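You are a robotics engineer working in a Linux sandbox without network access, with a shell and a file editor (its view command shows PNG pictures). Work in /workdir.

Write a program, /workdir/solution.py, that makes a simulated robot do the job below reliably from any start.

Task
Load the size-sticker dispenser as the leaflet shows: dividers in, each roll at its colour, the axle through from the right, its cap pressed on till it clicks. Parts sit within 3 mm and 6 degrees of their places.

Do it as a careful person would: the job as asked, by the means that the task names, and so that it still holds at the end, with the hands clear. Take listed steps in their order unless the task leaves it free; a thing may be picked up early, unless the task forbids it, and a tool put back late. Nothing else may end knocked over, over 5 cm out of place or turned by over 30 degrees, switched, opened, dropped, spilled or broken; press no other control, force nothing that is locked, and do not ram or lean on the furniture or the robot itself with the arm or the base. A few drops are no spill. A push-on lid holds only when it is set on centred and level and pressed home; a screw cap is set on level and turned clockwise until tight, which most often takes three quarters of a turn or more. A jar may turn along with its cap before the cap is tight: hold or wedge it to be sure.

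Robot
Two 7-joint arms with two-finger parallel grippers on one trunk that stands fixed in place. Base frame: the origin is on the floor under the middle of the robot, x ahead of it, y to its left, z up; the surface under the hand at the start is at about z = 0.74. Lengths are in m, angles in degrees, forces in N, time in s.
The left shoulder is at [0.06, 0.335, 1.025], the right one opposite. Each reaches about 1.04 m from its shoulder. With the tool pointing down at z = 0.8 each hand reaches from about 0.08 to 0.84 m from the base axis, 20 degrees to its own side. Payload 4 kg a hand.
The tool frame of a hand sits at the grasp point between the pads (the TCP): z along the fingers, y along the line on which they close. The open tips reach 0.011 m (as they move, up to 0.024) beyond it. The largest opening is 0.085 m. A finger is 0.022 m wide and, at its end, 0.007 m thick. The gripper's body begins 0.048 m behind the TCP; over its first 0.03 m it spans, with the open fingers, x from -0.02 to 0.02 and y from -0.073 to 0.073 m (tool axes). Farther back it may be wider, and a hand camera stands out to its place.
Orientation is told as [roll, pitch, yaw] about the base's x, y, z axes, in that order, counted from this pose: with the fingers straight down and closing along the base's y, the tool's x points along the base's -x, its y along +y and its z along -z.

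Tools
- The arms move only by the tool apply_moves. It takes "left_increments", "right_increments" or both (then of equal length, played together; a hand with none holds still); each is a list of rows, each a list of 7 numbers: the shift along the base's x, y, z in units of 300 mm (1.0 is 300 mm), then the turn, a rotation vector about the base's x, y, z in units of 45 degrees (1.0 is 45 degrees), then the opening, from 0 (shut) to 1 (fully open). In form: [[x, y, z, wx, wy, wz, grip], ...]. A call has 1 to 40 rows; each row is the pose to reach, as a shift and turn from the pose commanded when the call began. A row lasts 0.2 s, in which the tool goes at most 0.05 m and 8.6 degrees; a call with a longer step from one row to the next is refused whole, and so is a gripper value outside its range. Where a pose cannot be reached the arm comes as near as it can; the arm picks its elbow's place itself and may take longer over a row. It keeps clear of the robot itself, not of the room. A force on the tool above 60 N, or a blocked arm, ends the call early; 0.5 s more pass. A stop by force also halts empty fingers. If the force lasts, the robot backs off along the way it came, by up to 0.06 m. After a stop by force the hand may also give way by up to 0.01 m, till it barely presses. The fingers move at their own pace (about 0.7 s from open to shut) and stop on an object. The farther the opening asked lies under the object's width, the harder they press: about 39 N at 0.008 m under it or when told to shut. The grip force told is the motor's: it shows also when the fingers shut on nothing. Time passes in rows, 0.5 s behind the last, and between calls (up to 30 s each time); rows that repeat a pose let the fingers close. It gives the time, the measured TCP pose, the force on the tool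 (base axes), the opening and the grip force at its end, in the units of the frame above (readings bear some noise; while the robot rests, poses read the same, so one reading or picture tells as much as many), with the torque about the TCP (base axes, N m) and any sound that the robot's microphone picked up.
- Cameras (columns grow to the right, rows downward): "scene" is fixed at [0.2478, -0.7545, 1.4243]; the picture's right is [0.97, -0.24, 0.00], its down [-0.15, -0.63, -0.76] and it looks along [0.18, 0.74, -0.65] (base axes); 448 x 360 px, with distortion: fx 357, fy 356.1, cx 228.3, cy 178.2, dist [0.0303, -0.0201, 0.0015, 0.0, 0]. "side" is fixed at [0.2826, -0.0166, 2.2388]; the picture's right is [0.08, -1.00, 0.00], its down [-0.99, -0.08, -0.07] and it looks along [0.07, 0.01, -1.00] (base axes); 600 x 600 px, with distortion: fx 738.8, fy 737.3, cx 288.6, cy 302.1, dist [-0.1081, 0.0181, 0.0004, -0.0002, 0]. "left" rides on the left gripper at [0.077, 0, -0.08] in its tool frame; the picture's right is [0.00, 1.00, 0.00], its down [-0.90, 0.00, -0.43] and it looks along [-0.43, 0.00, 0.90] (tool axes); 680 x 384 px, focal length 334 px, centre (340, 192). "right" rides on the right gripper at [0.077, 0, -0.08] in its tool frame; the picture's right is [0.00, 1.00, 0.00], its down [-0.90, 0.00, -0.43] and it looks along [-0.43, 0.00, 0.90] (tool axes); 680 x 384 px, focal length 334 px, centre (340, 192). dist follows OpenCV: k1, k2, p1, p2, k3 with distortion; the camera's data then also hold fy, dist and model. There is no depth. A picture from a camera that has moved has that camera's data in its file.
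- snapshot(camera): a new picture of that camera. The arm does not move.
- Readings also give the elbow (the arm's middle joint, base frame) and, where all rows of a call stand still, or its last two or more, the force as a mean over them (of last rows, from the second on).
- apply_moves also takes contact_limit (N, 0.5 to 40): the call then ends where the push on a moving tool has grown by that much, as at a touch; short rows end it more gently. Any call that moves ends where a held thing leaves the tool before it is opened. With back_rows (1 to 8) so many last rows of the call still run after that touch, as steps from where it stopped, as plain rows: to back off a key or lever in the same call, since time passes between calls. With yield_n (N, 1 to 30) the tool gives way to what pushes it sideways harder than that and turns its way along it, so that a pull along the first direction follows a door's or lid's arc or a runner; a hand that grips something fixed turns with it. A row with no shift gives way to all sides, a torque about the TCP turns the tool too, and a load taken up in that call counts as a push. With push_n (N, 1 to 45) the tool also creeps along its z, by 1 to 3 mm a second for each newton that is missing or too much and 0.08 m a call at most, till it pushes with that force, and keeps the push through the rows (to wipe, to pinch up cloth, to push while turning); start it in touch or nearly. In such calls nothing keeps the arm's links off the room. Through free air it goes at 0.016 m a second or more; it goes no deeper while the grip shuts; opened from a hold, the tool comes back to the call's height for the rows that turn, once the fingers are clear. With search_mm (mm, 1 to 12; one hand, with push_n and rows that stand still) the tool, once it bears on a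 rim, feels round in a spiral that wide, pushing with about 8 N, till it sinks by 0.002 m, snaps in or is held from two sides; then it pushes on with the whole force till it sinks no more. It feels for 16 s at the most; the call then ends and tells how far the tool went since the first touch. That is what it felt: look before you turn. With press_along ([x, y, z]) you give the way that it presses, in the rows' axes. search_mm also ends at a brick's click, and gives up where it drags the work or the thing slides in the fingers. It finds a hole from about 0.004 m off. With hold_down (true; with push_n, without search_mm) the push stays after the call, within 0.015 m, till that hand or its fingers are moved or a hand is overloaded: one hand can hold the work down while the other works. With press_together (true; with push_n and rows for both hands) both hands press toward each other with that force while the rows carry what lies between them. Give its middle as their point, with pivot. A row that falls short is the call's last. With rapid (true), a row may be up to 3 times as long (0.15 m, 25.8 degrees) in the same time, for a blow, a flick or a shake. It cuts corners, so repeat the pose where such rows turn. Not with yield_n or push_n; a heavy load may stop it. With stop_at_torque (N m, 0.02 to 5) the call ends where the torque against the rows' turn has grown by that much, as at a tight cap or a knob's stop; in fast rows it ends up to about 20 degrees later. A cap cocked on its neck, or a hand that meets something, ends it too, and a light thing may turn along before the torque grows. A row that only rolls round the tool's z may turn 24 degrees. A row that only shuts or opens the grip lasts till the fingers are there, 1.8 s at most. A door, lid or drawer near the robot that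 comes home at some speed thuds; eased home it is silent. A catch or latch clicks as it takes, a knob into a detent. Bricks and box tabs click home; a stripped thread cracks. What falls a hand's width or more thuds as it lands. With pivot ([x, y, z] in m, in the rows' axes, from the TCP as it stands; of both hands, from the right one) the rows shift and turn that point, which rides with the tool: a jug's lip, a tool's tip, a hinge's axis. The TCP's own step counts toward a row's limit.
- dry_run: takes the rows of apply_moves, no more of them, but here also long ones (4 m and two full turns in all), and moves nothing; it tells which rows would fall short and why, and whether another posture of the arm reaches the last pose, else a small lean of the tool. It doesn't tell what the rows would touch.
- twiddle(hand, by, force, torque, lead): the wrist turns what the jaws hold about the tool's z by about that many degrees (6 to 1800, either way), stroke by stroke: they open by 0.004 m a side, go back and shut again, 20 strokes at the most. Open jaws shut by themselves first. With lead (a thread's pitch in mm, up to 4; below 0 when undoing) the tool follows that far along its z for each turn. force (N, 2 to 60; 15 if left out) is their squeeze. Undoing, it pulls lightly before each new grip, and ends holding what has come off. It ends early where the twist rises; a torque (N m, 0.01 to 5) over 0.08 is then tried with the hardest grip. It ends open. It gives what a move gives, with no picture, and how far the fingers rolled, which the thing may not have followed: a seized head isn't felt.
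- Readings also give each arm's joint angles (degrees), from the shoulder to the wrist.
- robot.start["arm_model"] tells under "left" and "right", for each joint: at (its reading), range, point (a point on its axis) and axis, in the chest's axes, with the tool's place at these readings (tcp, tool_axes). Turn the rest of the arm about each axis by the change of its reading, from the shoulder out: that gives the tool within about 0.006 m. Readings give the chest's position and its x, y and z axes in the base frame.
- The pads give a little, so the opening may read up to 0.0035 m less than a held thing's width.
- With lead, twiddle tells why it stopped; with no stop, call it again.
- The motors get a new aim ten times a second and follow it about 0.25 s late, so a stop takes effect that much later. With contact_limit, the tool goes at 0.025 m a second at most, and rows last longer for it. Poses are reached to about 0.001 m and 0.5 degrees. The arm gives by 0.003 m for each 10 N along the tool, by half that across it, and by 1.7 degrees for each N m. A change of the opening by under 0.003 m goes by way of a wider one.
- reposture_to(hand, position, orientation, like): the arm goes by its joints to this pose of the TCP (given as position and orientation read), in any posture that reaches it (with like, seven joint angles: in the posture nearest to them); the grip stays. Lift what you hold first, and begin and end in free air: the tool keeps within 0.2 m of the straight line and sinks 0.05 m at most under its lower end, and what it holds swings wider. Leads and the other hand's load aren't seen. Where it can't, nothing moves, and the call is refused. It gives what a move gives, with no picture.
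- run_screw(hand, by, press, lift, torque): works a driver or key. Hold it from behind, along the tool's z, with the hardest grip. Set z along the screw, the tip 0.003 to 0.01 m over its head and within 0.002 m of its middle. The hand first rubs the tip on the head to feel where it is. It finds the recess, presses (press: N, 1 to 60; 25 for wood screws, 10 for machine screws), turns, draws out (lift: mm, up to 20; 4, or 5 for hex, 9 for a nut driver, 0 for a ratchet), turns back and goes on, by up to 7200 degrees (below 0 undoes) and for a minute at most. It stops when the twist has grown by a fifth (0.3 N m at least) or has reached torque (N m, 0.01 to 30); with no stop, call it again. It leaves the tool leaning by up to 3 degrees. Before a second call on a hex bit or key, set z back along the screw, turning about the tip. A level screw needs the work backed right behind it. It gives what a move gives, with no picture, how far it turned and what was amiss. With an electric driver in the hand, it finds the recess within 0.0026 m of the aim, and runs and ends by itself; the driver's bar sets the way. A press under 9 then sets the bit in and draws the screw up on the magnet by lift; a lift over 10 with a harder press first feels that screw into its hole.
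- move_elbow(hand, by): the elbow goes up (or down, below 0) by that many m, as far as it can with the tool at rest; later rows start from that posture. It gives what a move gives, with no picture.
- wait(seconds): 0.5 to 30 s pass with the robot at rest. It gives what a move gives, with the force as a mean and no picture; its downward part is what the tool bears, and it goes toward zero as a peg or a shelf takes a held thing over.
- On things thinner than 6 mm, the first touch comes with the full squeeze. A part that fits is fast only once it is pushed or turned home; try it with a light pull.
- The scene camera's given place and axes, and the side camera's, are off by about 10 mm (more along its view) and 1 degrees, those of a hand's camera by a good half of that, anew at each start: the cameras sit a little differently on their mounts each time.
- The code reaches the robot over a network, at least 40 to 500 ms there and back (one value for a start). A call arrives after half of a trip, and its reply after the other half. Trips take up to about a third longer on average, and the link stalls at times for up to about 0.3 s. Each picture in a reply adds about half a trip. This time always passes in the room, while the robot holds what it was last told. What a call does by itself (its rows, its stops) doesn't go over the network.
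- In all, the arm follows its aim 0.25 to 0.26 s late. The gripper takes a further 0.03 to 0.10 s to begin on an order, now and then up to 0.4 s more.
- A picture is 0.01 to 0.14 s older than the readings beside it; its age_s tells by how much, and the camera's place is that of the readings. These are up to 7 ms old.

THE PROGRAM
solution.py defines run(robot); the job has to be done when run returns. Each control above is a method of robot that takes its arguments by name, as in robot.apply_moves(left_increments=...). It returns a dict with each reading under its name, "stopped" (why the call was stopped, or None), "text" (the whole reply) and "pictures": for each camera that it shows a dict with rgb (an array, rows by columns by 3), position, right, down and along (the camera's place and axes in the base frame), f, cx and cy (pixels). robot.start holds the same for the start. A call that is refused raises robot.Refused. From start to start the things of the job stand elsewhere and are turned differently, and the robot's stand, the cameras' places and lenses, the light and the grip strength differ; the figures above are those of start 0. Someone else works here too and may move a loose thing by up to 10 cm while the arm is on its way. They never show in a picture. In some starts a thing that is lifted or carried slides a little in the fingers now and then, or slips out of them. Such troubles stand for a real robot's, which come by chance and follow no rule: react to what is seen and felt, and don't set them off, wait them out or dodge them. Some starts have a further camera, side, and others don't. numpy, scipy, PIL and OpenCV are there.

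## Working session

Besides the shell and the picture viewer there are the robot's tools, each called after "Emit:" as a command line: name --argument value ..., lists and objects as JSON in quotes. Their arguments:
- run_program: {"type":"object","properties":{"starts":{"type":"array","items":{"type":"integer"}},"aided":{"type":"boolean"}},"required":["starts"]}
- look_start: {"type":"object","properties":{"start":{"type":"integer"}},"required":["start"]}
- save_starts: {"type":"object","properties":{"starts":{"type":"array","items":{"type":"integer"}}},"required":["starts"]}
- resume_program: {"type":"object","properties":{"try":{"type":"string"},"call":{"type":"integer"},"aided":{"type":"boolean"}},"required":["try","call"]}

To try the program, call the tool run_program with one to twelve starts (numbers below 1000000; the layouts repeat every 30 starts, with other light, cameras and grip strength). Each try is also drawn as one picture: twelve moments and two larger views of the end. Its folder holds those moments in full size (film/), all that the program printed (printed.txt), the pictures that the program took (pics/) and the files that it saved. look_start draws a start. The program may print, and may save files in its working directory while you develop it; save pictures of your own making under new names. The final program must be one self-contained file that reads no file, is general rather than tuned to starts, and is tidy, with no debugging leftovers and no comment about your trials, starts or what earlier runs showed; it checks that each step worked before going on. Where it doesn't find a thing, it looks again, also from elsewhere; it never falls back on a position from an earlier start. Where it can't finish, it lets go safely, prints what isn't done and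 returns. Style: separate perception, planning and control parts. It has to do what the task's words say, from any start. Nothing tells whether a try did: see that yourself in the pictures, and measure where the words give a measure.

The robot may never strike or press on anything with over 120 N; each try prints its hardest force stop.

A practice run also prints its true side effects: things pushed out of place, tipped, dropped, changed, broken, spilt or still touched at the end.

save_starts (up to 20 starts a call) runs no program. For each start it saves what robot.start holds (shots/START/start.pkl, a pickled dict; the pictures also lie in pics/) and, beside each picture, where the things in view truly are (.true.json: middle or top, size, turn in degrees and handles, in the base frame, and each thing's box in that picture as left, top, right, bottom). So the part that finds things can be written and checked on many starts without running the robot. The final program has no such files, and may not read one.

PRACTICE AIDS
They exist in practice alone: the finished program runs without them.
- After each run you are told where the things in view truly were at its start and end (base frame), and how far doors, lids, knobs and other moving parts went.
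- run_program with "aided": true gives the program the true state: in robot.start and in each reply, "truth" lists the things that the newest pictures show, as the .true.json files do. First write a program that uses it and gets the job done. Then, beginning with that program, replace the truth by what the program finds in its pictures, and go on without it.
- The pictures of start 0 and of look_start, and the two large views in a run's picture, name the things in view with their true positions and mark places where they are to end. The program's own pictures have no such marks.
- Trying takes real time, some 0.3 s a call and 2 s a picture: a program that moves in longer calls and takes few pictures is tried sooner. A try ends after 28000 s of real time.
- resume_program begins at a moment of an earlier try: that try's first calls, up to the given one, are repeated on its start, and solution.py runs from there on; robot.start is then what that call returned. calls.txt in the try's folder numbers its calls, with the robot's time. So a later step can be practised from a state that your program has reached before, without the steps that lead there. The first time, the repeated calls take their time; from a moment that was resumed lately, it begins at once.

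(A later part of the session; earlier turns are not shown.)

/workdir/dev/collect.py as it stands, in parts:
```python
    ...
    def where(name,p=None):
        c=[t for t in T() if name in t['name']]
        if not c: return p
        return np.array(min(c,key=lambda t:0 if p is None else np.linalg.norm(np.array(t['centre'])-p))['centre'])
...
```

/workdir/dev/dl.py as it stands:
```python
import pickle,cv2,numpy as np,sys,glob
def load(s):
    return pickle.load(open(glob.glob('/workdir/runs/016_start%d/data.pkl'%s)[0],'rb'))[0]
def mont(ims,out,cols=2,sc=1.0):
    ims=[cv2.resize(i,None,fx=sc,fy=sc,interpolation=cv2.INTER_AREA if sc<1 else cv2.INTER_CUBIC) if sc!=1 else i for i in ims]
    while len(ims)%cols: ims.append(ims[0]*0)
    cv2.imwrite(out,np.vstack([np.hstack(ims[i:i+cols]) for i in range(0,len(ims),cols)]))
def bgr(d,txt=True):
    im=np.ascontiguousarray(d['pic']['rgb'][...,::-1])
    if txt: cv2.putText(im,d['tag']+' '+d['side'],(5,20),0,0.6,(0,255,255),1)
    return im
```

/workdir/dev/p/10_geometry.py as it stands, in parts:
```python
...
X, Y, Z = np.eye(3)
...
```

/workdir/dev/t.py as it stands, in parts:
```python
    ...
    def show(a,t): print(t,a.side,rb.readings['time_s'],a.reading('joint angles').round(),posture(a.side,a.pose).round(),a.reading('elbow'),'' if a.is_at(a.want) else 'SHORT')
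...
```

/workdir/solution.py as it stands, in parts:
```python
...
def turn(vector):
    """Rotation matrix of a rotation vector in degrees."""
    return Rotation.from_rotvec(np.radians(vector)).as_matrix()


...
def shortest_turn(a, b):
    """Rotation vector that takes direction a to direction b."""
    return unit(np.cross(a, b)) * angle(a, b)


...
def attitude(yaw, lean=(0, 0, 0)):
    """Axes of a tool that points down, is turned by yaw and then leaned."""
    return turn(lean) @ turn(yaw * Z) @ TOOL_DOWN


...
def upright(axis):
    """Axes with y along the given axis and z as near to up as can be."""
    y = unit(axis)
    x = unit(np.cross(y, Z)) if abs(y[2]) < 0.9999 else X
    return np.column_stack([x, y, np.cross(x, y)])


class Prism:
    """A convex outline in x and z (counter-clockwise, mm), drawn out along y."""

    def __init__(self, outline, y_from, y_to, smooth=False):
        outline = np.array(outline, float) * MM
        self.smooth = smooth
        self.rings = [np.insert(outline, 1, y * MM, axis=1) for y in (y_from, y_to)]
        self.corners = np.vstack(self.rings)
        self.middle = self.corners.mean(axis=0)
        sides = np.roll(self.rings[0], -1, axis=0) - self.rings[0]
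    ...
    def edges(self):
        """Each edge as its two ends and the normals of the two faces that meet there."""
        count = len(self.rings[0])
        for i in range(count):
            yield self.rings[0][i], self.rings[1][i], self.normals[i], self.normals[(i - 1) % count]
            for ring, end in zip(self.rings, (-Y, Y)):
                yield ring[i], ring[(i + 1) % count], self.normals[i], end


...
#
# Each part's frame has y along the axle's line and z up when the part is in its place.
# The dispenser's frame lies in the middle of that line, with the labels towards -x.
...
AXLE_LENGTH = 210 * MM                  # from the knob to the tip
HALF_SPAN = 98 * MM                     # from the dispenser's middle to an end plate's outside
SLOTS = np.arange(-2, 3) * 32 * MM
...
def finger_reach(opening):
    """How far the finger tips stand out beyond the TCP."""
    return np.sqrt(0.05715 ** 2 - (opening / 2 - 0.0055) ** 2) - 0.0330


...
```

```bash
cd /workdir/dev && cat > col2.py <<'E'
from dl import *
np.set_printoptions(precision=2,suppress=True,linewidth=200)
def bal(rgb):
    hsv=cv2.cvtColor(rgb.astype(np.float32)/255,cv2.COLOR_RGB2HSV)
    m=(abs(hsv[...,0]-160)<35)&(hsv[...,1]>0.15)&(hsv[...,2]>0.2)
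    b=np.median(rgb[m],0); return rgb.astype(np.float32)*(np.array([0.35,0.5,0.46])/b).astype(np.float32),b,m.mean()
if __name__=='__main__':
  for s in range(30):
    st=pickle.load(open(f'../shots/{s}/start.pkl','rb'))
    o=[]
    for c in('right','left'):
        _,b,f=bal(st['pictures'][c]['rgb']); o.append(str((b/b[1],b[1],round(f,2))))
    print(s,*o)
  def proj(p,X):
    R=np.array([p['right'],p['down'],p['along']]).T; Y=(X-p['position'])@R
    return np.array([p['cx'],p['cy']])+p['f']*Y[...,:2]/Y[...,2:]
  acc={}
  for s in (90,66,72,104,115,202,309):
    D=load(s)
    for d in D:
        t=d['tag'].split()
        if t[0]!='pre': continue
        off=dict(red=(.1,.27,.028),yellow=(.1,-.34,.028),green=(.1,-.2,.028),blue=(.1,.34,.028),purple=(.1,-.27,.028),orange=(.1,.2,.028),cap=(-.1,.06,.011),div4=(-.06,.36,.05),axle=(-.06,-.36,.018)).get(t[1])
        if off is None: continue
        r=dict(cap=0.005,axle=0.005,div4=0.0).get(t[1],0.008)
        g=np.stack(np.meshgrid(np.linspace(-2,2,30)*max(r,0.008*(t[1]=='div4')),np.linspace(-1,1,15)*r,np.linspace(-1,1,5)*max(r,0.008*(t[1]=='div4'))),-1).reshape(-1,3)
        if r==0.005: g[:,0]/=2
        uv=proj(d['pic'],d['B']+off+g).round().astype(int); im=bal(d['pic']['rgb'])[0]; hsv=cv2.cvtColor(im,cv2.COLOR_RGB2HSV)
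        acc.setdefault(t[1],[]).append(hsv[uv[:,1].clip(0,383),uv[:,0].clip(0,679)])
        for nm,o,rr in (('wood',(-.06,.22,.02),.008),('board',(.02,.27,0),0.02),):
            if t[1]=='div4':
                uv=proj(d['pic'],d['B']+o+np.c_[np.random.uniform(-rr,rr,(300,2)),np.zeros(300)]).round().astype(int); acc.setdefault(nm,[]).append(hsv[uv[:,1].clip(0,383),uv[:,0].clip(0,679)])
  for k,v in acc.items():
    v=np.vstack(v); v[:,0]=(v[:,0]+40)%360-40; q=[2,10,25,50,75,90,98]
    print(k,'H',np.percentile(v[v[:,1]>0.2,0],q).round() if (v[:,1]>0.2).any() else '','S',np.percentile(v[:,1],q),'V',np.percentile(v[:,2],q))
E
python3 col2.py
```

```text
0 (array([0.72, 1.  , 0.83]), np.float64(95.0), np.float64(0.38)) (array([0.72, 1.  , 0.83]), np.float64(111.0), np.float64(0.07))
1 (array([0.68, 1.  , 0.92]), np.float64(119.0), np.float64(0.44)) (array([0.71, 1.  , 0.91]), np.float64(123.0), np.float64(0.21))
2 (array([0.73, 1.  , 0.81]), np.float64(124.0), np.float64(0.39)) (array([0.72, 1.  , 0.83]), np.float64(103.0), np.float64(0.26))
3 (array([0.72, 1.  , 0.86]), np.float64(110.0), np.float64(0.38)) (array([0.7 , 1.  , 0.86]), np.float64(105.0), np.float64(0.2))
4 (array([0.72, 1.  , 0.86]), np.float64(110.0), np.float64(0.33)) (array([0.72, 1.  , 0.86]), np.float64(114.0), np.float64(0.17))
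5 (array([0.74, 1.  , 0.85]), np.float64(117.0), np.float64(0.37)) (array([0.72, 1.  , 0.88]), np.float64(120.0), np.float64(0.23))
6 (array([0.69, 1.  , 0.88]), np.float64(134.0), np.float64(0.41)) (array([0.74, 1.  , 0.87]), np.float64(106.0), np.float64(0.13))
7 (array([0.72, 1.  , 0.81]), np.float64(110.0), np.float64(0.39)) (array([0.73, 1.  , 0.82]), np.float64(109.0), np.float64(0.2))
8 (array([0.69, 1.  , 0.9 ]), np.float64(108.0), np.float64(0.39)) (array([0.72, 1.  , 0.87]), np.float64(92.0), np.float64(0.17))
9 (array([0.74, 1.  , 0.84]), np.float64(91.0), np.float64(0.23)) (array([0.75, 1.  , 0.82]), np.float64(88.0), np.float64(0.06))
10 (array([0.73, 1.  , 0.85]), np.float64(111.0), np.float64(0.33)) (array([0.68, 1.  , 0.88]), np.float64(113.0), np.float64(0.17))
11 (array([0.7 , 1.  , 0.89]), np.float64(91.0), np.float64(0.38)) (array([0.7 , 1.  , 0.88]), np.float64(77.0), np.float64(0.12))
12 (array([0.68, 1.  , 0.9 ]), np.float64(129.0), np.float64(0.3)) (array([0.67, 1.  , 0.91]), np.float64(109.0), np.float64(0.17))
13 (array([0.68, 1.  , 0.86]), np.float64(88.0), np.float64(0.3)) (array([0.69, 1.  , 0.86]), np.float64(86.0), np.float64(0.19))
14 (array([0.7 , 1.  , 0.86]), np.float64(148.0), np.float64(0.49)) (array([0.67, 1.  , 0.88]), np.float64(103.0), np.float64(0.13))
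15 (array([0.7 , 1.  , 0.92]), np.float64(118.0), np.float64(0.5)) (array([0.72, 1.  , 0.9 ]), np.float64(96.0), np.float64(0.15))
16 (array([0.71, 1.  , 0.84]), np.float64(112.0), np.float64(0.49)) (array([0.72, 1.  , 0.84]), np.float64(98.0), np.float64(0.18))
17 (array([0.74, 1.  , 0.83]), np.float64(93.0), np.float64(0.41)) (array([0.7 , 1.  , 0.88]), np.float64(84.0), np.float64(0.14))
18 (array([0.76, 1.  , 0.82]), np.float64(135.0), np.float64(0.44)) (array([0.76, 1.  , 0.82]), np.float64(106.0), np.float64(0.19))
19 (array([0.77, 1.  , 0.82]), np.float64(126.0), np.float64(0.4)) (array([0.76, 1.  , 0.85]), np.float64(107.0), np.float64(0.19))
20 (array([0.66, 1.  , 0.94]), np.float64(95.0), np.float64(0.41)) (array([0.68, 1.  , 0.95]), np.float64(94.0), np.float64(0.13))
21 (array([0.69, 1.  , 0.89]), np.float64(80.0), np.float64(0.38)) (array([0.66, 1.  , 0.94]), np.float64(86.0), np.float64(0.2))
22 (array([0.72, 1.  , 0.85]), np.float64(105.0), np.float64(0.42)) (array([0.7 , 1.  , 0.86]), np.float64(99.0), np.float64(0.19))
23 (array([0.73, 1.  , 0.85]), np.float64(142.0), np.float64(0.47)) (array([0.77, 1.  , 0.81]), np.float64(103.0), np.float64(0.12))
24 (array([0.73, 1.  , 0.85]), np.float64(169.0), np.float64(0.47)) (array([0.72, 1.  , 0.87]), np.float64(108.0), np.float64(0.15))
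25 (array([0.71, 1.  , 0.83]), np.float64(103.0), np.float64(0.36)) (array([0.71, 1.  , 0.82]), np.float64(85.0), np.float64(0.14))
26 (array([0.74, 1.  , 0.85]), np.float64(110.0), np.float64(0.33)) (array([0.72, 1.  , 0.85]), np.float64(102.0), np.float64(0.16))
27 (array([0.74, 1.  , 0.83]), np.float64(99.0), np.float64(0.31)) (array([0.73, 1.  , 0.83]), np.float64(66.0), np.float64(0.17))
28 (array([0.66, 1.  , 0.95]), np.float64(113.0), np.float64(0.4)) (array([0.67, 1.  , 0.92]), np.float64(112.0), np.float64(0.14))
29 (array([0.67, 1.  , 0.93]), np.float64(83.0), np.float64(0.29)) (array([0.68, 1.  , 0.91]), np.float64(99.0), np.float64(0.18))
div4 H [32. 33. 34. 35. 37. 38. 39.] S [0.03 0.09 0.11 0.14 0.16 0.18 0.32] V [0.41 0.49 0.54 0.59 0.75 0.84 0.99]
wood H [33. 34. 35. 36. 38. 40. 42.] S [0.02 0.04 0.31 0.34 0.36 0.41 0.43] V [0.61 0.81 0.83 0.87 0.93 1.02 1.2 ]
board H [162. 163. 164. 165. 166. 167. 168.] S [0.29 0.29 0.3  0.3  0.31 0.31 0.31] V [0.5  0.51 0.52 0.54 0.58 0.6  0.62]
red H [-3.  1.  2.  3.  3.  4. 26.] S [0.06 0.19 0.41 0.54 0.63 0.69 0.72] V [0.33 0.53 0.83 0.89 0.95 1.01 1.08]
yellow H [35. 45. 48. 49. 51. 55. 62.] S [0.35 0.46 0.54 0.63 0.72 0.79 0.92] V [0.28 0.43 0.69 0.95 1.03 1.06 1.1 ]
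green H [ 45. 134. 136. 137. 139. 140. 145.] S [0.08 0.25 0.36 0.44 0.52 0.56 0.59] V [0.31 0.44 0.69 0.77 0.85 0.94 1.08]
blue H [ 29.  35. 216. 217. 218. 219. 223.] S [0.09 0.18 0.4  0.55 0.65 0.69 0.74] V [0.13 0.29 0.45 0.9  0.98 1.05 1.17]
purple H [ 25. 266. 268. 269. 270. 271. 273.] S [0.07 0.2  0.35 0.42 0.5  0.54 0.56] V [0.33 0.47 0.77 0.85 0.93 1.03 1.16]
orange H [25. 27. 28. 30. 32. 36. 44.] S [0.03 0.23 0.46 0.58 0.7  0.76 0.81] V [0.31 0.61 0.87 0.94 1.03 1.07 1.1 ]
axle H [157. 161. 163. 165. 167. 169. 171.] S [0.06 0.07 0.07 0.09 0.1  0.14 0.29] V [0.15 0.2  0.24 0.3  0.38 0.44 0.49]
cap H [  0.   1.   1.   2.   3.   5. 161.] S [0.26 0.49 0.55 0.64 0.7  0.72 0.74] V [0.26 0.38 0.7  0.82 0.86 0.9  0.95]
```

```bash
cd /workdir/dev && mkdir -p old && cp p/*.py old/ && cat > p/10_geometry.py <<'E'
# ----------------------------------------------------------------------------------------
# Geometry
# ----------------------------------------------------------------------------------------

MM = 0.001
X, Y, Z = np.eye(3)
TOOL_DOWN = np.diag([-1.0, 1.0, -1.0])
norm, inverse = np.linalg.norm, np.linalg.inv


def unit(vectors):
    vectors = np.asarray(vectors, float)
    return vectors / np.maximum(norm(vectors, axis=-1, keepdims=True), 1e-12)


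def turn(vector):
    """Rotation matrix of a rotation vector in degrees."""
    return Rotation.from_rotvec(np.radians(vector)).as_matrix()


def turn_vector(rotation):
    return np.degrees(Rotation.from_matrix(rotation).as_rotvec())


def angle(a, b):
    return np.degrees(np.arccos(np.clip(unit(a) @ unit(b), -1, 1)))


def shortest_turn(a, b):
    """Rotation vector that takes direction a to direction b."""
    return unit(np.cross(a, b)) * angle(a, b)


def frame(position=(0, 0, 0), rotation=np.eye(3)):
    pose = np.eye(4)
    pose[:3, :3], pose[:3, 3] = rotation, position
    return pose


def shifted(pose, shift):
    return frame(pose[:3, 3] + shift, pose[:3, :3])


def swung(pose, vector, pivot):
    """The pose turned by a rotation vector about a point."""
    rotation = turn(vector)
    return frame(pivot + rotation @ (pose[:3, 3] - pivot), rotation @ pose[:3, :3])


def place(pose, points):
    return np.asarray(points) @ pose[:3, :3].T + pose[:3, 3]


def distance(a, b):
    return norm(a[:3, 3] - b[:3, 3])


def turn_between(a, b):
    return norm(turn_vector(a[:3, :3] @ b[:3, :3].T))


def attitude(yaw, lean=(0, 0, 0)):
    """Axes of a tool that points down, is turned by yaw and then leaned."""
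    return turn(lean) @ turn(yaw * Z) @ TOOL_DOWN


def yaw_and_lean(tool):
    lean = shortest_turn(-Z, tool[:3, 2])
    closing = turn(-lean) @ tool[:3, 1]
    return np.degrees(np.arctan2(-closing[0], closing[1])), lean


def upright(axis):
    """Axes with y along the given axis and z as near to up as can be."""
    y = unit(axis)
    x = unit(np.cross(y, Z)) if abs(y[2]) < 0.9999 else X
    return np.column_stack([x, y, np.cross(x, y)])


class Prism:
    """A convex outline in x and z (counter-clockwise, mm), drawn out along y."""

    def __init__(self, outline, y_from, y_to):
        outline = np.array(outline, float) * MM
        self.rings = [np.insert(outline, 1, y * MM, axis=1) for y in sorted((y_from, y_to))]
        self.corners = np.vstack(self.rings)
        self.middle = self.corners.mean(axis=0)
        self.radius = norm(self.corners - self.middle, axis=1).max()
        sides = np.roll(self.rings[0], -1, axis=0) - self.rings[0]
        self.normals = np.vstack([unit(np.cross(Y, sides)), -Y, Y])
        self.offsets = (self.corners @ self.normals.T).max(axis=0)

    @classmethod
    def cylinder(cls, radius, y_from, y_to, sides):
        around = np.arange(sides) * 2 * np.pi / sides
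        return cls(radius * np.c_[np.cos(around), np.sin(around)], y_from, y_to)

    @classmethod
    def box(cls, xs, ys, zs):
        return cls([(xs[0], zs[0]), (xs[1], zs[0]), (xs[1], zs[1]), (xs[0], zs[1])], *ys)

    def edges(self):
        """Each edge as its two ends and the normals of the two faces that meet there."""
        count = len(self.rings[0])
        for i in range(count):
            yield self.rings[0][i], self.rings[1][i], self.normals[i], self.normals[(i - 1) % count]
            for ring, end in zip(self.rings, (-Y, Y)):
                yield ring[i], ring[(i + 1) % count], self.normals[i], end

    def heights(self, points):
        """How far the points lie outside each face."""
        return points @ self.normals.T - self.offsets


class Shape:
    """A rigid body made of prisms, with points spread along all its edges."""

    def __init__(self, *prisms, spacing=6 * MM, creased=False):
        self.prisms, self.creased = prisms, creased
        self.corners = np.vstack([prism.corners for prism in prisms])
        rows = []
        for prism in prisms:
            for start, end, first, second in prism.edges():
                count = int(np.ceil(norm(end - start) / spacing - 0.1))
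                for share in (np.arange(count) + 0.5) / max(count, 1):
                    rows.append((start + share * (end - start), (end - start) / count,
                                 first, second, prism.middle))
        self.points, self.spans, self.first_face, self.second_face, self.middles = (
            np.array(column) for column in zip(*rows))

    def faces_seen(self, eyes):
        """For each eye (in the shape's frame) and edge point, how many of its faces show."""
        return sum((eyes @ faces.T > (faces * self.points).sum(axis=1)).astype(np.int8)
                   for faces in (self.first_face, self.second_face))


@dataclass(eq=False)
class Thing:
    shape: Shape
    pose: np.ndarray

    @property
    def centre(self):
        return place(self.pose, self.shape.corners.mean(axis=0))


def clearance(points, things, enough=30 * MM):
    """Least distance from the points to the things, up to enough; below 0 inside one."""
    least = enough
    low, high = points.min(axis=0), points.max(axis=0)
    for thing in things:
        corners = place(thing.pose, thing.shape.corners)
        if (corners.min(axis=0) > high + enough).any() or (corners.max(axis=0) < low - enough).any():
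            continue
        local = place(inverse(thing.pose), points)
        for prism in thing.shape.prisms:
            near = ((local - prism.middle) ** 2).sum(axis=1) < (prism.radius + enough) ** 2
            if near.any():
                least = min(least, prism.heights(local[near]).max(axis=1).min())
    return least


def hidden(points, eye, things, margin=0.7 * MM):
    """Which points lie in or behind one of the things, seen from eye."""
    result = np.zeros(len(points), bool)
    for thing in things:
        to_local = inverse(thing.pose)
        for prism in thing.shape.prisms:
            start = prism.heights(place(to_local, eye)) - margin
            fall = start - prism.heights(place(to_local, points)) + margin + 1e-12
            enters = np.where(fall > 0, start / fall, 0).max(axis=1)
            result |= enters < np.where(fall < 0, start / fall, 1).min(axis=1)
    return result


# ----------------------------------------------------------------------------------------
# The kit and the robot
#
# Each part's frame has y along the axle's line and z up when the part is in its place.
# The dispenser's frame lies in the middle of that line, with the labels towards -x.
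# ----------------------------------------------------------------------------------------

DIVIDER = Shape(Prism([(-38, -30), (38, -30), (38, 14), (16, 48), (-16, 48), (-38, 14)], -2, 2),
                creased=True)
ROLL = Shape(Prism.cylinder(28, -12.5, 12.5, sides=32))
CAP = Shape(Prism.cylinder(11, -10, 10, sides=24), spacing=3 * MM)      # its bore opens to -y
AXLE = Shape(Prism.cylinder(11, -20, 0, sides=24), Prism.cylinder(4, 0, 210, sides=16))

END_PLATE = [(-42, -30), (42, -30), (42, 2), (16, 22), (-16, 22), (-42, 2)]
DISPENSER = Shape(
    Prism.box((-68, 50), (-104, 104), (-38, -31)),
    Prism(END_PLATE, -98, -94),
    Prism(END_PLATE, 94, 98),
    Prism([(12, -30), (42, -30), (42, -10), (30, -10), (12, -28)], -94, 94),
    Prism([(-42, -30), (-12, -30), (-12, -28), (-30, -10), (-42, -10)], -94, 94))
AXLE_HEIGHT = 38 * MM                   # of the axle's line over the board
AXLE_LENGTH = 210 * MM                  # from the knob to the tip
HALF_SPAN = 98 * MM                     # from the dispenser's middle to an end plate's outside
PITCH = 32 * MM
SLOTS = np.arange(-2, 3) * PITCH
BAYS = np.arange(2.5, -3, -1) * PITCH   # from the left, as the leaflet fills them
LABELS = Shape(*(Prism.box((-65, -45), (y - 14, y + 14), (-30.21, -30.2)) for y in BAYS / MM),
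               spacing=4 * MM)
LABEL_CENTRES = np.array([prism.middle for prism in LABELS.prisms])

# What holds each part at first, in that part's frame.
RACK = Shape(Prism.box((-25, 25), (-39, 39), (-30, -10)))
RAILS = Shape(*(Prism.box(xs, (-35, 35), (-28, -21)) for xs in ((-22, -16), (16, 22))))
AXLE_RESTS = Shape(*(Prism.box((-11, 11), ys, (-18, 0)) for ys in ((22, 38), (162, 178))))
CAP_RAILS = Shape(Prism.box((-12, 12), (-11, 11), (-11, -8)))

FULL_OPENING = 85 * MM
UPPER_ARM, FOREARM, WRIST_LENGTH = 0.4208, 0.3143, 0.3095
SHOULDERS = {"left": np.array([0.06, 0.335, 1.025]), "right": np.array([0.06, -0.335, 1.025])}


def finger_reach(opening):
    """How far the finger tips stand out beyond the TCP."""
    return np.sqrt(0.05715 ** 2 - (opening / 2 - 0.0055) ** 2) - 0.0330


@functools.cache
def fingers(opening):
    """The two fingers with their links, in the tool's frame."""
    half, tip = opening / 2 / MM, finger_reach(opening) / MM
    sections = [(11, half, half + 7, tip - 6, tip),
                (11, half, half + 12, tip - 42, tip - 6),
                (14, half, half + 31, tip - 55, tip - 42),
                (19, 0, 63 + half / 4, -90, tip - 60)]
    return Shape(*(Prism.box((-width, width), (side * inner, side * outer), (back, front))
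                   for width, inner, outer, back, front in sections for side in (-1, 1)),
                 spacing=3 * MM)


# The gripper's body, the hand's camera and the wrist, in the tool's frame.
HAND_BODY = Shape(*(Prism.box(*box) for box in [
    ((-20, 20), (-42, 42), (-100, -48)), ((-37, 37), (-37, 37), (-220, -100)),
    ((63, 97), (-16, 16), (-113, -83)), ((-55, -30), (-25, 25), (-119, -84)),
    ((35, 80), (-50, 50), (-167, -137)), ((-45, 45), (-45, 45), (-350, -220))]), spacing=10 * MM)


E
cat > p/20_perception.py <<'E'
# ----------------------------------------------------------------------------------------
# Perception
# ----------------------------------------------------------------------------------------

BOARD_RGB = np.array([0.35, 0.50, 0.46], np.float32)
HUES = {"red": 2, "orange": 29, "yellow": 50, "green": 137, "blue": 217, "purple": 269}


def ramp(values, zero, one):
    return np.clip((values - zero) / (one - zero), 0, 1)


def sample(image, pixels):
    """The image's values at the pixels, and 0 outside it."""
    flat = pixels.reshape(-1, 2).astype(np.float32)
    rows = np.pad(flat, ((0, -len(flat) % 256 + 256), (0, 0))).reshape(-1, 256, 2)
    values = cv2.remap(image, rows, None, cv2.INTER_LINEAR).reshape(-1, *image.shape[2:])
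    return values[:len(flat)].reshape(*pixels.shape[:-1], *image.shape[2:])


class View:
    """A picture of a hand's camera, white-balanced on the board.

    mount is the camera's shift (m) and turn (degrees) from its told place. All views of
    one camera share that array, so its calibration applies to each of them.
    """

    def __init__(self, picture, mount, hand):
        axes = np.column_stack([picture[name] for name in ("right", "down", "along")])
        self.told_pose = frame(picture["position"], Rotation.from_matrix(axes).as_matrix())
        self.mount, self.hand = mount, hand
        self.focal = picture["f"]
        self.principal = np.array([picture["cx"], picture["cy"]]) - 0.5
        rgb = cv2.GaussianBlur(picture["rgb"].astype(np.float32) / 255, (0, 0), 0.6)
        hue, saturation, value = cv2.split(cv2.cvtColor(rgb, cv2.COLOR_RGB2HSV))
        greenish = (abs(hue - 160) < 35) & (saturation > 0.15) & (value > 0.15)
        self.rgb = rgb * (BOARD_RGB / np.median(rgb[greenish], axis=0) if greenish.any() else 1)
        self.unblocked = 1 - self.silhouette([hand], grow=4)

    @property
    def pose(self):
        return self.told_pose @ frame(self.mount[:3], turn(self.mount[3:]))

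    @property
    def eye(self):
        return self.pose[:3, 3]

    def project(self, points):
        local = place(inverse(self.pose), points)
        return self.principal + self.focal * local[..., :2] / np.maximum(local[..., 2:], 5 * MM)

    def on_level(self, pixels, height):
        """Where the pixels' rays meet that height."""
        rays = np.c_[(pixels - self.principal) / self.focal, np.ones(len(pixels))] @ self.pose[:3, :3].T
        return self.eye + rays * ((height - self.eye[2]) / np.minimum(rays[:, 2], -0.05))[:, None]

    def shows(self, points):
        return sample(self.unblocked, self.project(points)) > 0.99

    def silhouette(self, things, grow=0):
        mask = np.zeros(self.rgb.shape[:2], np.uint8)
        for thing in things:
            for prism in thing.shape.prisms:
                pixels = self.project(place(thing.pose, prism.corners))
                cv2.fillConvexPoly(mask, cv2.convexHull(np.round(pixels).astype(np.int32)), 1)
        return cv2.dilate(mask, np.ones((2 * grow + 1,) * 2, np.uint8)).astype(np.float32)

    def likeness(self, colour):
        """From 0 to 1, how well each pixel fits a colour of the kit."""
        hue, saturation, value = cv2.split(cv2.cvtColor(self.rgb, cv2.COLOR_RGB2HSV))
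        if colour == "board":
            return ramp(abs(hue - 166), 20, 13) * ramp(abs(saturation - 0.33), 0.16, 0.11)
        if colour == "white":
            bluish = (self.rgb[..., 2] - self.rgb[..., 0]) / np.maximum(value, 0.01)
            return ramp(saturation, 0.27, 0.2) * ramp(value, 0.3, 0.42) * ramp(bluish, 0.11, 0.06)
        if colour == "metal":
            return ramp(saturation, 0.25, 0.17)
        off = abs((hue - HUES[colour] + 180) % 360 - 180)
        least = 0.4 if colour == "orange" else 0.22         # the wood is a pale orange
        return ramp(off, 12, 8) * ramp(saturation, least, least + 0.1) * ramp(value, 0.1, 0.2)

    def outline(self, thing, others):
        """Indices of the thing's edge points that show in this picture."""
        shape = thing.shape
        faces = shape.faces_seen(place(inverse(thing.pose), self.eye))
        index = np.flatnonzero(faces >= 1 if shape.creased else faces == 1)
        index = index[self.shows(place(thing.pose, shape.points[index]))]
        return index[~hidden(place(thing.pose, shape.points[index]), self.eye, others)]

    def edges(self, thing, index, reach):
        """The picture's strongest edge within reach (px) of each of those edge points.

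        Gives the pixels, the normals, which point into the thing, and whether one was found.
        """
        shape = thing.shape
        pixels, ahead, middles = (self.project(place(thing.pose, points[index])) for points in
                                  (shape.points, shape.points + shape.spans, shape.middles))
        along = unit(ahead - pixels)
        normals = along[:, ::-1] * (1, -1)
        normals *= np.where(((middles - pixels) * normals).sum(axis=1) < 0, -1, 1)[:, None]
        steps = np.arange(-reach - 1, reach + 1.01, 0.5)
        line = pixels[:, None] + steps[:, None] * normals[:, None]
        profile = sum(sample(self.rgb, line + side * along[:, None]) for side in (-1, 0, 1)) / 3
        slope, steps = norm(profile[:, 2:] - profile[:, :-2], axis=2), steps[1:-1]
        best = np.argmax(slope * np.exp(-0.5 * (steps / reach) ** 2), axis=1)
        best = np.clip(best, 1, len(steps) - 2)
        before, peak, after = (slope[np.arange(len(best)), best + side] for side in (-1, 0, 1))
        found = (peak > 0.025) & (peak > 0.97 * np.maximum(before, after))
        found &= norm(ahead - pixels, axis=1) > 1
        nudge = np.clip((before - after) / np.minimum(before - 2 * peak + after, -1e-6) / 2, -1, 1)
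        return pixels + (steps[best] + nudge / 2)[:, None] * normals, normals, found


FREE = np.array([3 * MM] * 3 + [5.0] * 3)           # how far a fit may shift and turn a thing
LEVEL = FREE * (1, 1, 1, 1e-4, 1e-4, 1)
SLIDING = LEVEL * (1, 1, 1e-4, 1, 1, 1)
MOUNT_PLAY = np.array([5 * MM] * 3 + [0.6] * 3)


def adjust(thing, matches, freedom, mounts=()):
    """Moves the thing, and the given camera mounts, till its points meet their pixels.

    Each match is a view, points in the thing's frame, their pixels and the picture
    directions along which a miss counts.
    """
    def moved(steps):
        for mount, values in zip(mounts, steps[6:].reshape(-1, 6)):
            mount[:] = values * MOUNT_PLAY
        change = steps[:6] * freedom
        return shifted(swung(thing.pose, change[3:], thing.centre), change[:3])

    def misses(steps):
        pose = moved(steps)
        return np.concatenate([((view.project(place(pose, points)) - pixels) * ways).sum(axis=1)
                               for view, points, pixels, ways in matches] + [0.3 * steps])

    start = np.concatenate([np.zeros(6)] + [mount / MOUNT_PLAY for mount in mounts])
    fit = least_squares(misses, start, loss="soft_l1", f_scale=0.3, max_nfev=25, xtol=1e-4)
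    return Thing(thing.shape, moved(fit.x))


def refine(thing, views, others, freedom=FREE, mounts=(), reaches=(4, 3, 2, 1.5)):
    """Fits a thing that is roughly placed to the edges in the views."""
    for reach in reaches:
        matches = []
        for view in views:
            index = view.outline(thing, others)
            pixels, normals, found = view.edges(thing, index, reach)
            matches.append((view, thing.shape.points[index[found]], pixels[found], normals[found]))
        thing = adjust(thing, matches, freedom, mounts)
    return thing


def support(thing, views, others, colours):
    """The share of the thing's visible outline that the views bear out, from 0 to 1."""
    met, expected = 0, 10
    for view in views:
        index = view.outline(thing, others)
        if len(index):
            pixels, normals, found = view.edges(thing, index, 2)
            points = place(thing.pose, thing.shape.points[index])
            found &= norm(pixels - view.project(points), axis=1) < 1.2
            inside = max((view.likeness(colour) for colour in colours), key=np.sum) \
                if len(colours) == 1 else sum(view.likeness(colour) for colour in colours)
            met += (found * np.minimum(sample(inside, pixels + 2 * normals), 1)).sum()
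            expected += len(index)
    return met / expected


def label_spots(view, height):
    """Patches of a label's size and colour, each as its colour, pixel and place."""
    spots = []
    for colour in HUES:
        mask = (view.likeness(colour) * view.unblocked > 0.5).astype(np.uint8)
        for contour in cv2.findContours(mask, cv2.RETR_EXTERNAL, cv2.CHAIN_APPROX_NONE)[0]:
            rim = view.on_level(contour[:, 0].astype(float), height)[:, :2] / MM
            middle, sides, _ = cv2.minAreaRect(rim.astype(np.float32))
            if 14 < min(sides) < 24 and 22 < max(sides) < 32:
                spot = np.append(np.array(middle) * MM, height)
                spots.append((colour, view.project(spot), spot))
    return spots


def find_labels(view, height, colours=None):
    """The dispenser's rough pose from its row of labels, and the spot seen for each bay.

    Without the colours' order all six labels must show; with it, three will do.
    """
    spots, best = label_spots(view, height), None
    for first, last in itertools.permutations(spots, 2):
        bays = [colours.index(spot[0]) for spot in (first, last)] if colours else [0, 5]
        gap = first[2] - last[2]
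        if bays[0] >= bays[1] or gap[1] < 0 or abs(norm(gap) / PITCH / np.diff(bays) - 1) > 0.1:
            continue
        axes = upright(gap)
        pose = frame((first[2] + last[2]) / 2 - axes @ LABEL_CENTRES[bays].mean(axis=0), axes)
        seen = {bay: spot for bay, centre in enumerate(place(pose, LABEL_CENTRES)) for spot in spots
                if norm(spot[2] - centre) < 5 * MM and (not colours or spot[0] == colours[bay])}
        if len({spot[0] for spot in seen.values()}) >= (3 if colours else 6):
            best = max(best or (pose, seen), (pose, seen), key=lambda found: len(found[1]))
    return best


def calibrate(pose, views, colours, mounts):
    """Finds the dispenser's pose together with how each camera really sits on its hand."""
    matches = []
    for view in views:
        found = find_labels(view, place(pose, LABEL_CENTRES)[0, 2], colours)
        for bay, spot in (found[1] if found else {}).items():
            matches.append((view, LABEL_CENTRES[[bay, bay]], spot[1], np.eye(2) / 3))
    labels = adjust(Thing(LABELS, pose), matches, LEVEL * (5, 5, 5, 1, 1, 1), mounts)
    return refine(labels, views, [], LEVEL, mounts, reaches=(3, 2, 1.5, 1.5))


class Search:
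    """Looks for a part of known shape and colour in any pose, by its outline in several views."""

    def __init__(self, shape, colour, views, floor, known):
        self.shape, self.colour, self.views, self.floor = shape, colour, views, floor
        self.random = np.random.default_rng(0)
        self.evidence = []
        for view in views:
            telling = view.unblocked * (1 - view.silhouette(known, grow=1))
            if colour not in HUES:
                telling *= self.board_area(view)
            self.evidence.append((2 * view.likeness(colour) - 1) * telling)

    @staticmethod
    def board_area(view):
        """Pale parts can be told only against the board, not against the table."""
        board = cv2.erode((view.likeness("board") > 0.8).astype(np.uint8), np.ones((5, 5), np.uint8))
        if board.any():
            cv2.fillConvexPoly(board, cv2.convexHull(cv2.findNonZero(board)), 1)
        return board

    def grounded(self, rotations, centres, resting):
        """Centres that keep the part over the floor, and on it where it is resting."""
        corners = self.shape.corners - self.shape.corners.mean(axis=0)
        lowest = self.floor - (rotations[:, 2] @ corners.T).min(axis=1)
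        heights = np.where(resting, lowest, np.maximum(centres[:, 2], lowest - 10 * MM))
        return np.c_[centres[:, :2], heights]

    def seeds(self, count, region):
        """Poses to start from: half of them standing or lying, half of them anyhow."""
        rotations = Rotation.random(count, random_state=self.random).as_matrix()
        resting = np.arange(count) < count // 2
        lying = turn(90 * X * (self.random.random((count, 1)) < (0.4 if self.shape is not AXLE else 0)))
        spun = turn(Z * self.random.uniform(0, 360, (count, 1))) @ lying
        rotations[resting] = spun[resting]
        points = [np.zeros((0, 3))]
        for view, evidence in zip(self.views, self.evidence):
            pixels = np.argwhere(cv2.GaussianBlur(evidence, (0, 0), 1.5) > 0.3)[:, ::-1]
            if len(pixels):
                heights = self.floor + self.random.exponential(0.035, 2 * count) - 5 * MM
                points.append(view.on_level(self.random.choice(pixels, 2 * count), heights))
        points = np.vstack(points)
        points = points[region(points)]
        if not len(points):
            return None
        votes = sum(sample(cv2.GaussianBlur(evidence, (0, 0), 2), view.project(points))
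                    for view, evidence in zip(self.views, self.evidence))
        odds = np.exp(1.5 * votes.astype(float))
        centres = self.random.choice(points, count, p=odds / odds.sum())
        return rotations, self.grounded(rotations, centres, resting)

    def scores(self, rotations, centres, blur):
        """How well each pose fills its outline with the colour and leaves it outside."""
        shape, total = self.shape, np.zeros(len(centres))
        origins = centres - rotations @ shape.corners.mean(axis=0)
        for view, evidence in zip(self.views, self.evidence):
            evidence = cv2.GaussianBlur(evidence, (0, 0), blur)
            shown = np.flatnonzero(view.shows(centres))
            eyes = np.einsum("nij,ni->nj", rotations[shown], view.eye - origins[shown])
            which, index = np.nonzero(shape.faces_seen(eyes) == 1)
            which = shown[which]
            local = np.stack([shape.points, shape.points + shape.spans, shape.middles], axis=1)[index]
            placed = local @ rotations[which].transpose(0, 2, 1) + origins[which, None]
            pixels, ahead, middles = view.project(placed).transpose(1, 0, 2)
            lengths, inward = norm(ahead - pixels, axis=1), middles - pixels
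            across = unit(ahead - pixels)[:, ::-1] * (1, -1)
            across *= (blur + 1) * np.sign((across * inward).sum(axis=1))[:, None]
            fit = (sample(evidence, pixels + across) - 0.6 * sample(evidence, pixels - across)
                   + 0.4 * sample(evidence, pixels + 0.4 * inward))
            total += (np.bincount(which, fit * lengths, len(centres))
                      / (np.bincount(which, lengths, len(centres)) + 1))
        return total

    def candidates(self, region):
        """The best few poses: each seed climbs by random steps, and the worst drop out."""
        seeds = self.seeds(3000, region)
        if seeds is None:
            return []
        rotations, centres = seeds
        scores = self.scores(rotations, centres, 3)
        for count, step in zip(np.geomspace(150, 6, 24).astype(int), np.geomspace(1, 0.06, 24)):
            keep = np.argsort(-scores)[:count]
            tries = 700 // count + 4
            sizes = step * self.random.uniform(0.2, 1.3, (count, tries, 1))
            sizes[:, 0] = 0
            moves = self.random.normal(size=(count, tries, 6)) * sizes * ([10 * MM] * 3 + [20] * 3)
            moves[:, ::2, 2:5] = 0
            moves = moves.reshape(-1, 6)
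            rotations = turn(moves[:, 3:]) @ np.repeat(rotations[keep], tries, axis=0)
            centres = np.repeat(centres[keep], tries, axis=0) + moves[:, :3]
            centres = self.grounded(rotations, centres, False)
            scores = self.scores(rotations, centres, 0.7 + 2.3 * step).reshape(count, tries)
            best = np.arange(count) * tries + scores.argmax(axis=1)
            rotations, centres, scores = rotations[best], centres[best], scores.max(axis=1)
        origins = centres - rotations @ self.shape.corners.mean(axis=0)
        return [Thing(self.shape, frame(origins[i], rotations[i])) for i in np.argsort(-scores)]


E
cat > p/00_head.py <<'E'
"""Loads the size-sticker dispenser: dividers, rolls, axle, cap.

The file goes from geometry and the shapes of the kit through perception, planning and
control to the job that ties them together. Lengths are in m and angles in degrees.
Poses are 4 x 4 matrices, in the base frame unless they are said to be in another.
"""
import functools
import itertools
import re
from dataclasses import dataclass

import cv2
import numpy as np
from scipy.optimize import least_squares
from scipy.spatial.transform import Rotation

E
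cat > lib.py <<'E'
import sys,glob,time,pickle
for f in sorted(glob.glob('/workdir/dev/p/[0-2]*.py')): exec(compile(open(f).read(),f,'exec'))
from dl import load,mont,bgr
np.set_printoptions(precision=2,suppress=True,linewidth=200)
cv2.setNumThreads(1)
def mkview(d,mounts): return View(d['pic'],mounts[d['side']],Thing(fingers(round(d['width'],3)),d['tool']))
def draw(view,things,others=(),sc=1):
    im=np.ascontiguousarray((np.clip(view.rgb,0,1)*255).astype(np.uint8)[...,::-1]); im=cv2.resize(im,None,fx=sc,fy=sc,interpolation=cv2.INTER_CUBIC)
    for t in things:
        idx=view.outline(t,[o for o in others if o is not t])
        for p in view.project(place(t.pose,t.shape.points[idx])): cv2.circle(im,tuple(np.round((p+0.5)*sc-0.5).astype(int).tolist()),1,(255,0,255),-1)
    return im
def calib(D,verbose=True):
    mounts={'left':np.zeros(6),'right':np.zeros(6)}
    f=find_labels(mkview(D[0],mounts),0.757); colours=[f[1][b][0] for b in range(6)]
    vs=[mkview(d,mounts) for d in D if d['tag']=='cal']; t=time.time()
    L=calibrate(f[0],vs,colours,list(mounts.values()))
    if verbose: print('first',(f[0][:3,3]-D[0]['B'])*1000,colours[:2],'cal',(L.pose[:3,3]-D[0]['B'])*1000,turn_vector(L.pose[:3,:3]),[m*([1000]*3+[1]*3) for m in mounts.values()],'sup',[round(support(L,[v],[],colours),2) for v in vs],'%.1fs'%(time.time()-t))
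    return mounts,L,colours
E
cat > t_cal.py <<'E'
from lib import *
out={}
for s in (90,66,72,104,115,202,309):
    D=load(s); out[s]=calib(D); out[s]=(out[s][0],out[s][1].pose,out[s][2])
pickle.dump(out,open('../tmp/cal016.pkl','wb'))
E
python3 t_cal.py
```

```text
first [43.82  8.06 38.21] ['red', 'yellow'] cal [50.08  0.43 38.84] [-0.    0.   -0.16] [array([-3.3 ,  0.02,  2.78,  0.32, -0.13,  0.91]), array([ 6.92, -5.06, -3.65,  0.02,  0.21, -0.19])] sup [np.float32(0.92), np.float32(0.89), np.float32(0.9), np.float32(0.92), np.float32(0.89), np.float32(0.82), np.float32(0.89), np.float32(0.93), np.float32(0.88), np.float32(0.83), np.float32(0.88), np.float32(0.88)] 1.2s
first [45.02 -9.98 38.21] ['red', 'yellow'] cal [50.03  1.16 39.  ] [-0.  -0.   0.6] [array([-2.62,  4.18,  9.84, -0.26,  0.  , -0.78]), array([-5.55, -4.24, -3.17, -0.05, -0.59, -0.78])] sup [np.float32(0.89), np.float32(0.86), np.float32(0.67), np.float32(0.89), np.float32(0.88), np.float32(0.66), np.float32(0.93), np.float32(0.94), np.float32(0.8), np.float32(0.91), np.float32(0.83), np.float32(0.91)] 1.4s
first [43.    1.53 38.21] ['red', 'yellow'] cal [49.72  0.59 39.7 ] [-0.    0.    0.27] [array([ 2.29,  2.91,  0.81,  0.37,  0.56, -0.61]), array([-3.98, -2.52, -9.39,  0.22,  0.75, -0.94])] sup [np.float32(0.87), np.float32(0.91), np.float32(0.86), np.float32(0.83), np.float32(0.79), np.float32(0.71), np.float32(0.84), np.float32(0.93), np.float32(0.93), np.float32(0.91), np.float32(0.92), np.float32(0.92)] 1.3s
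first [44.04 -2.79 38.21] ['red', 'yellow'] cal [49.56 -0.58 39.2 ] [-0.    0.   -0.11] [array([-2.71,  3.41,  8.37, -0.03,  0.48,  0.4 ]), array([-5.95, -3.41, -2.98,  0.31,  0.78, -0.28])] sup [np.float32(0.92), np.float32(0.93), np.float32(0.86), np.float32(0.86), np.float32(0.73), np.float32(0.91), np.float32(0.93), np.float32(0.88), np.float32(0.91), np.float32(0.79), np.float32(0.89), np.float32(0.91)] 1.3s
first [52.43  0.77 38.21] ['red', 'yellow'] cal [50.08  0.9  39.53] [-0.    0.    0.16] [array([-1.41, -0.93,  8.54, -0.35,  0.45,  0.18]), array([ 0.25, -1.24,  7.51, -0.6 , -0.01, -0.11])] sup [np.float32(0.71), np.float32(0.93), np.float32(0.92), np.float32(0.82), np.float32(0.88), np.float32(0.64), np.float32(0.87), np.float32(0.92), np.float32(0.9), np.float32(0.92), np.float32(0.88), np.float32(0.91)] 1.2s
first [47.64 -1.99 38.21] ['red', 'yellow'] cal [49.93  1.14 39.  ] [-0.  -0.   0.6] [array([ 5.64,  2.31, -3.89,  0.23,  0.57, -0.03]), array([-4.04,  3.41, -8.87,  0.44,  0.3 , -0.62])] sup [np.float32(0.91), np.float32(0.89), np.float32(0.73), np.float32(0.86), np.float32(0.88), np.float32(0.8), np.float32(0.86), np.float32(0.92), np.float32(0.89), np.float32(0.9), np.float32(0.88), np.float32(0.83)] 1.3s
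first [48.65 -1.58 38.21] ['red', 'yellow'] cal [50.23 -0.36 39.83] [-0.    0.   -0.16] [array([ 0.32, -4.38, -1.32,  0.49, -0.14, -0.39]), array([-3.9 , -3.46,  4.67, -0.65,  0.39,  0.14])] sup [np.float32(0.89), np.float32(0.93), np.float32(0.94), np.float32(0.7), np.float32(0.57), np.float32(0.69), np.float32(0.89), np.float32(0.93), np.float32(0.92), np.float32(0.91), np.float32(0.89), np.float32(0.86)] 1.2s
```

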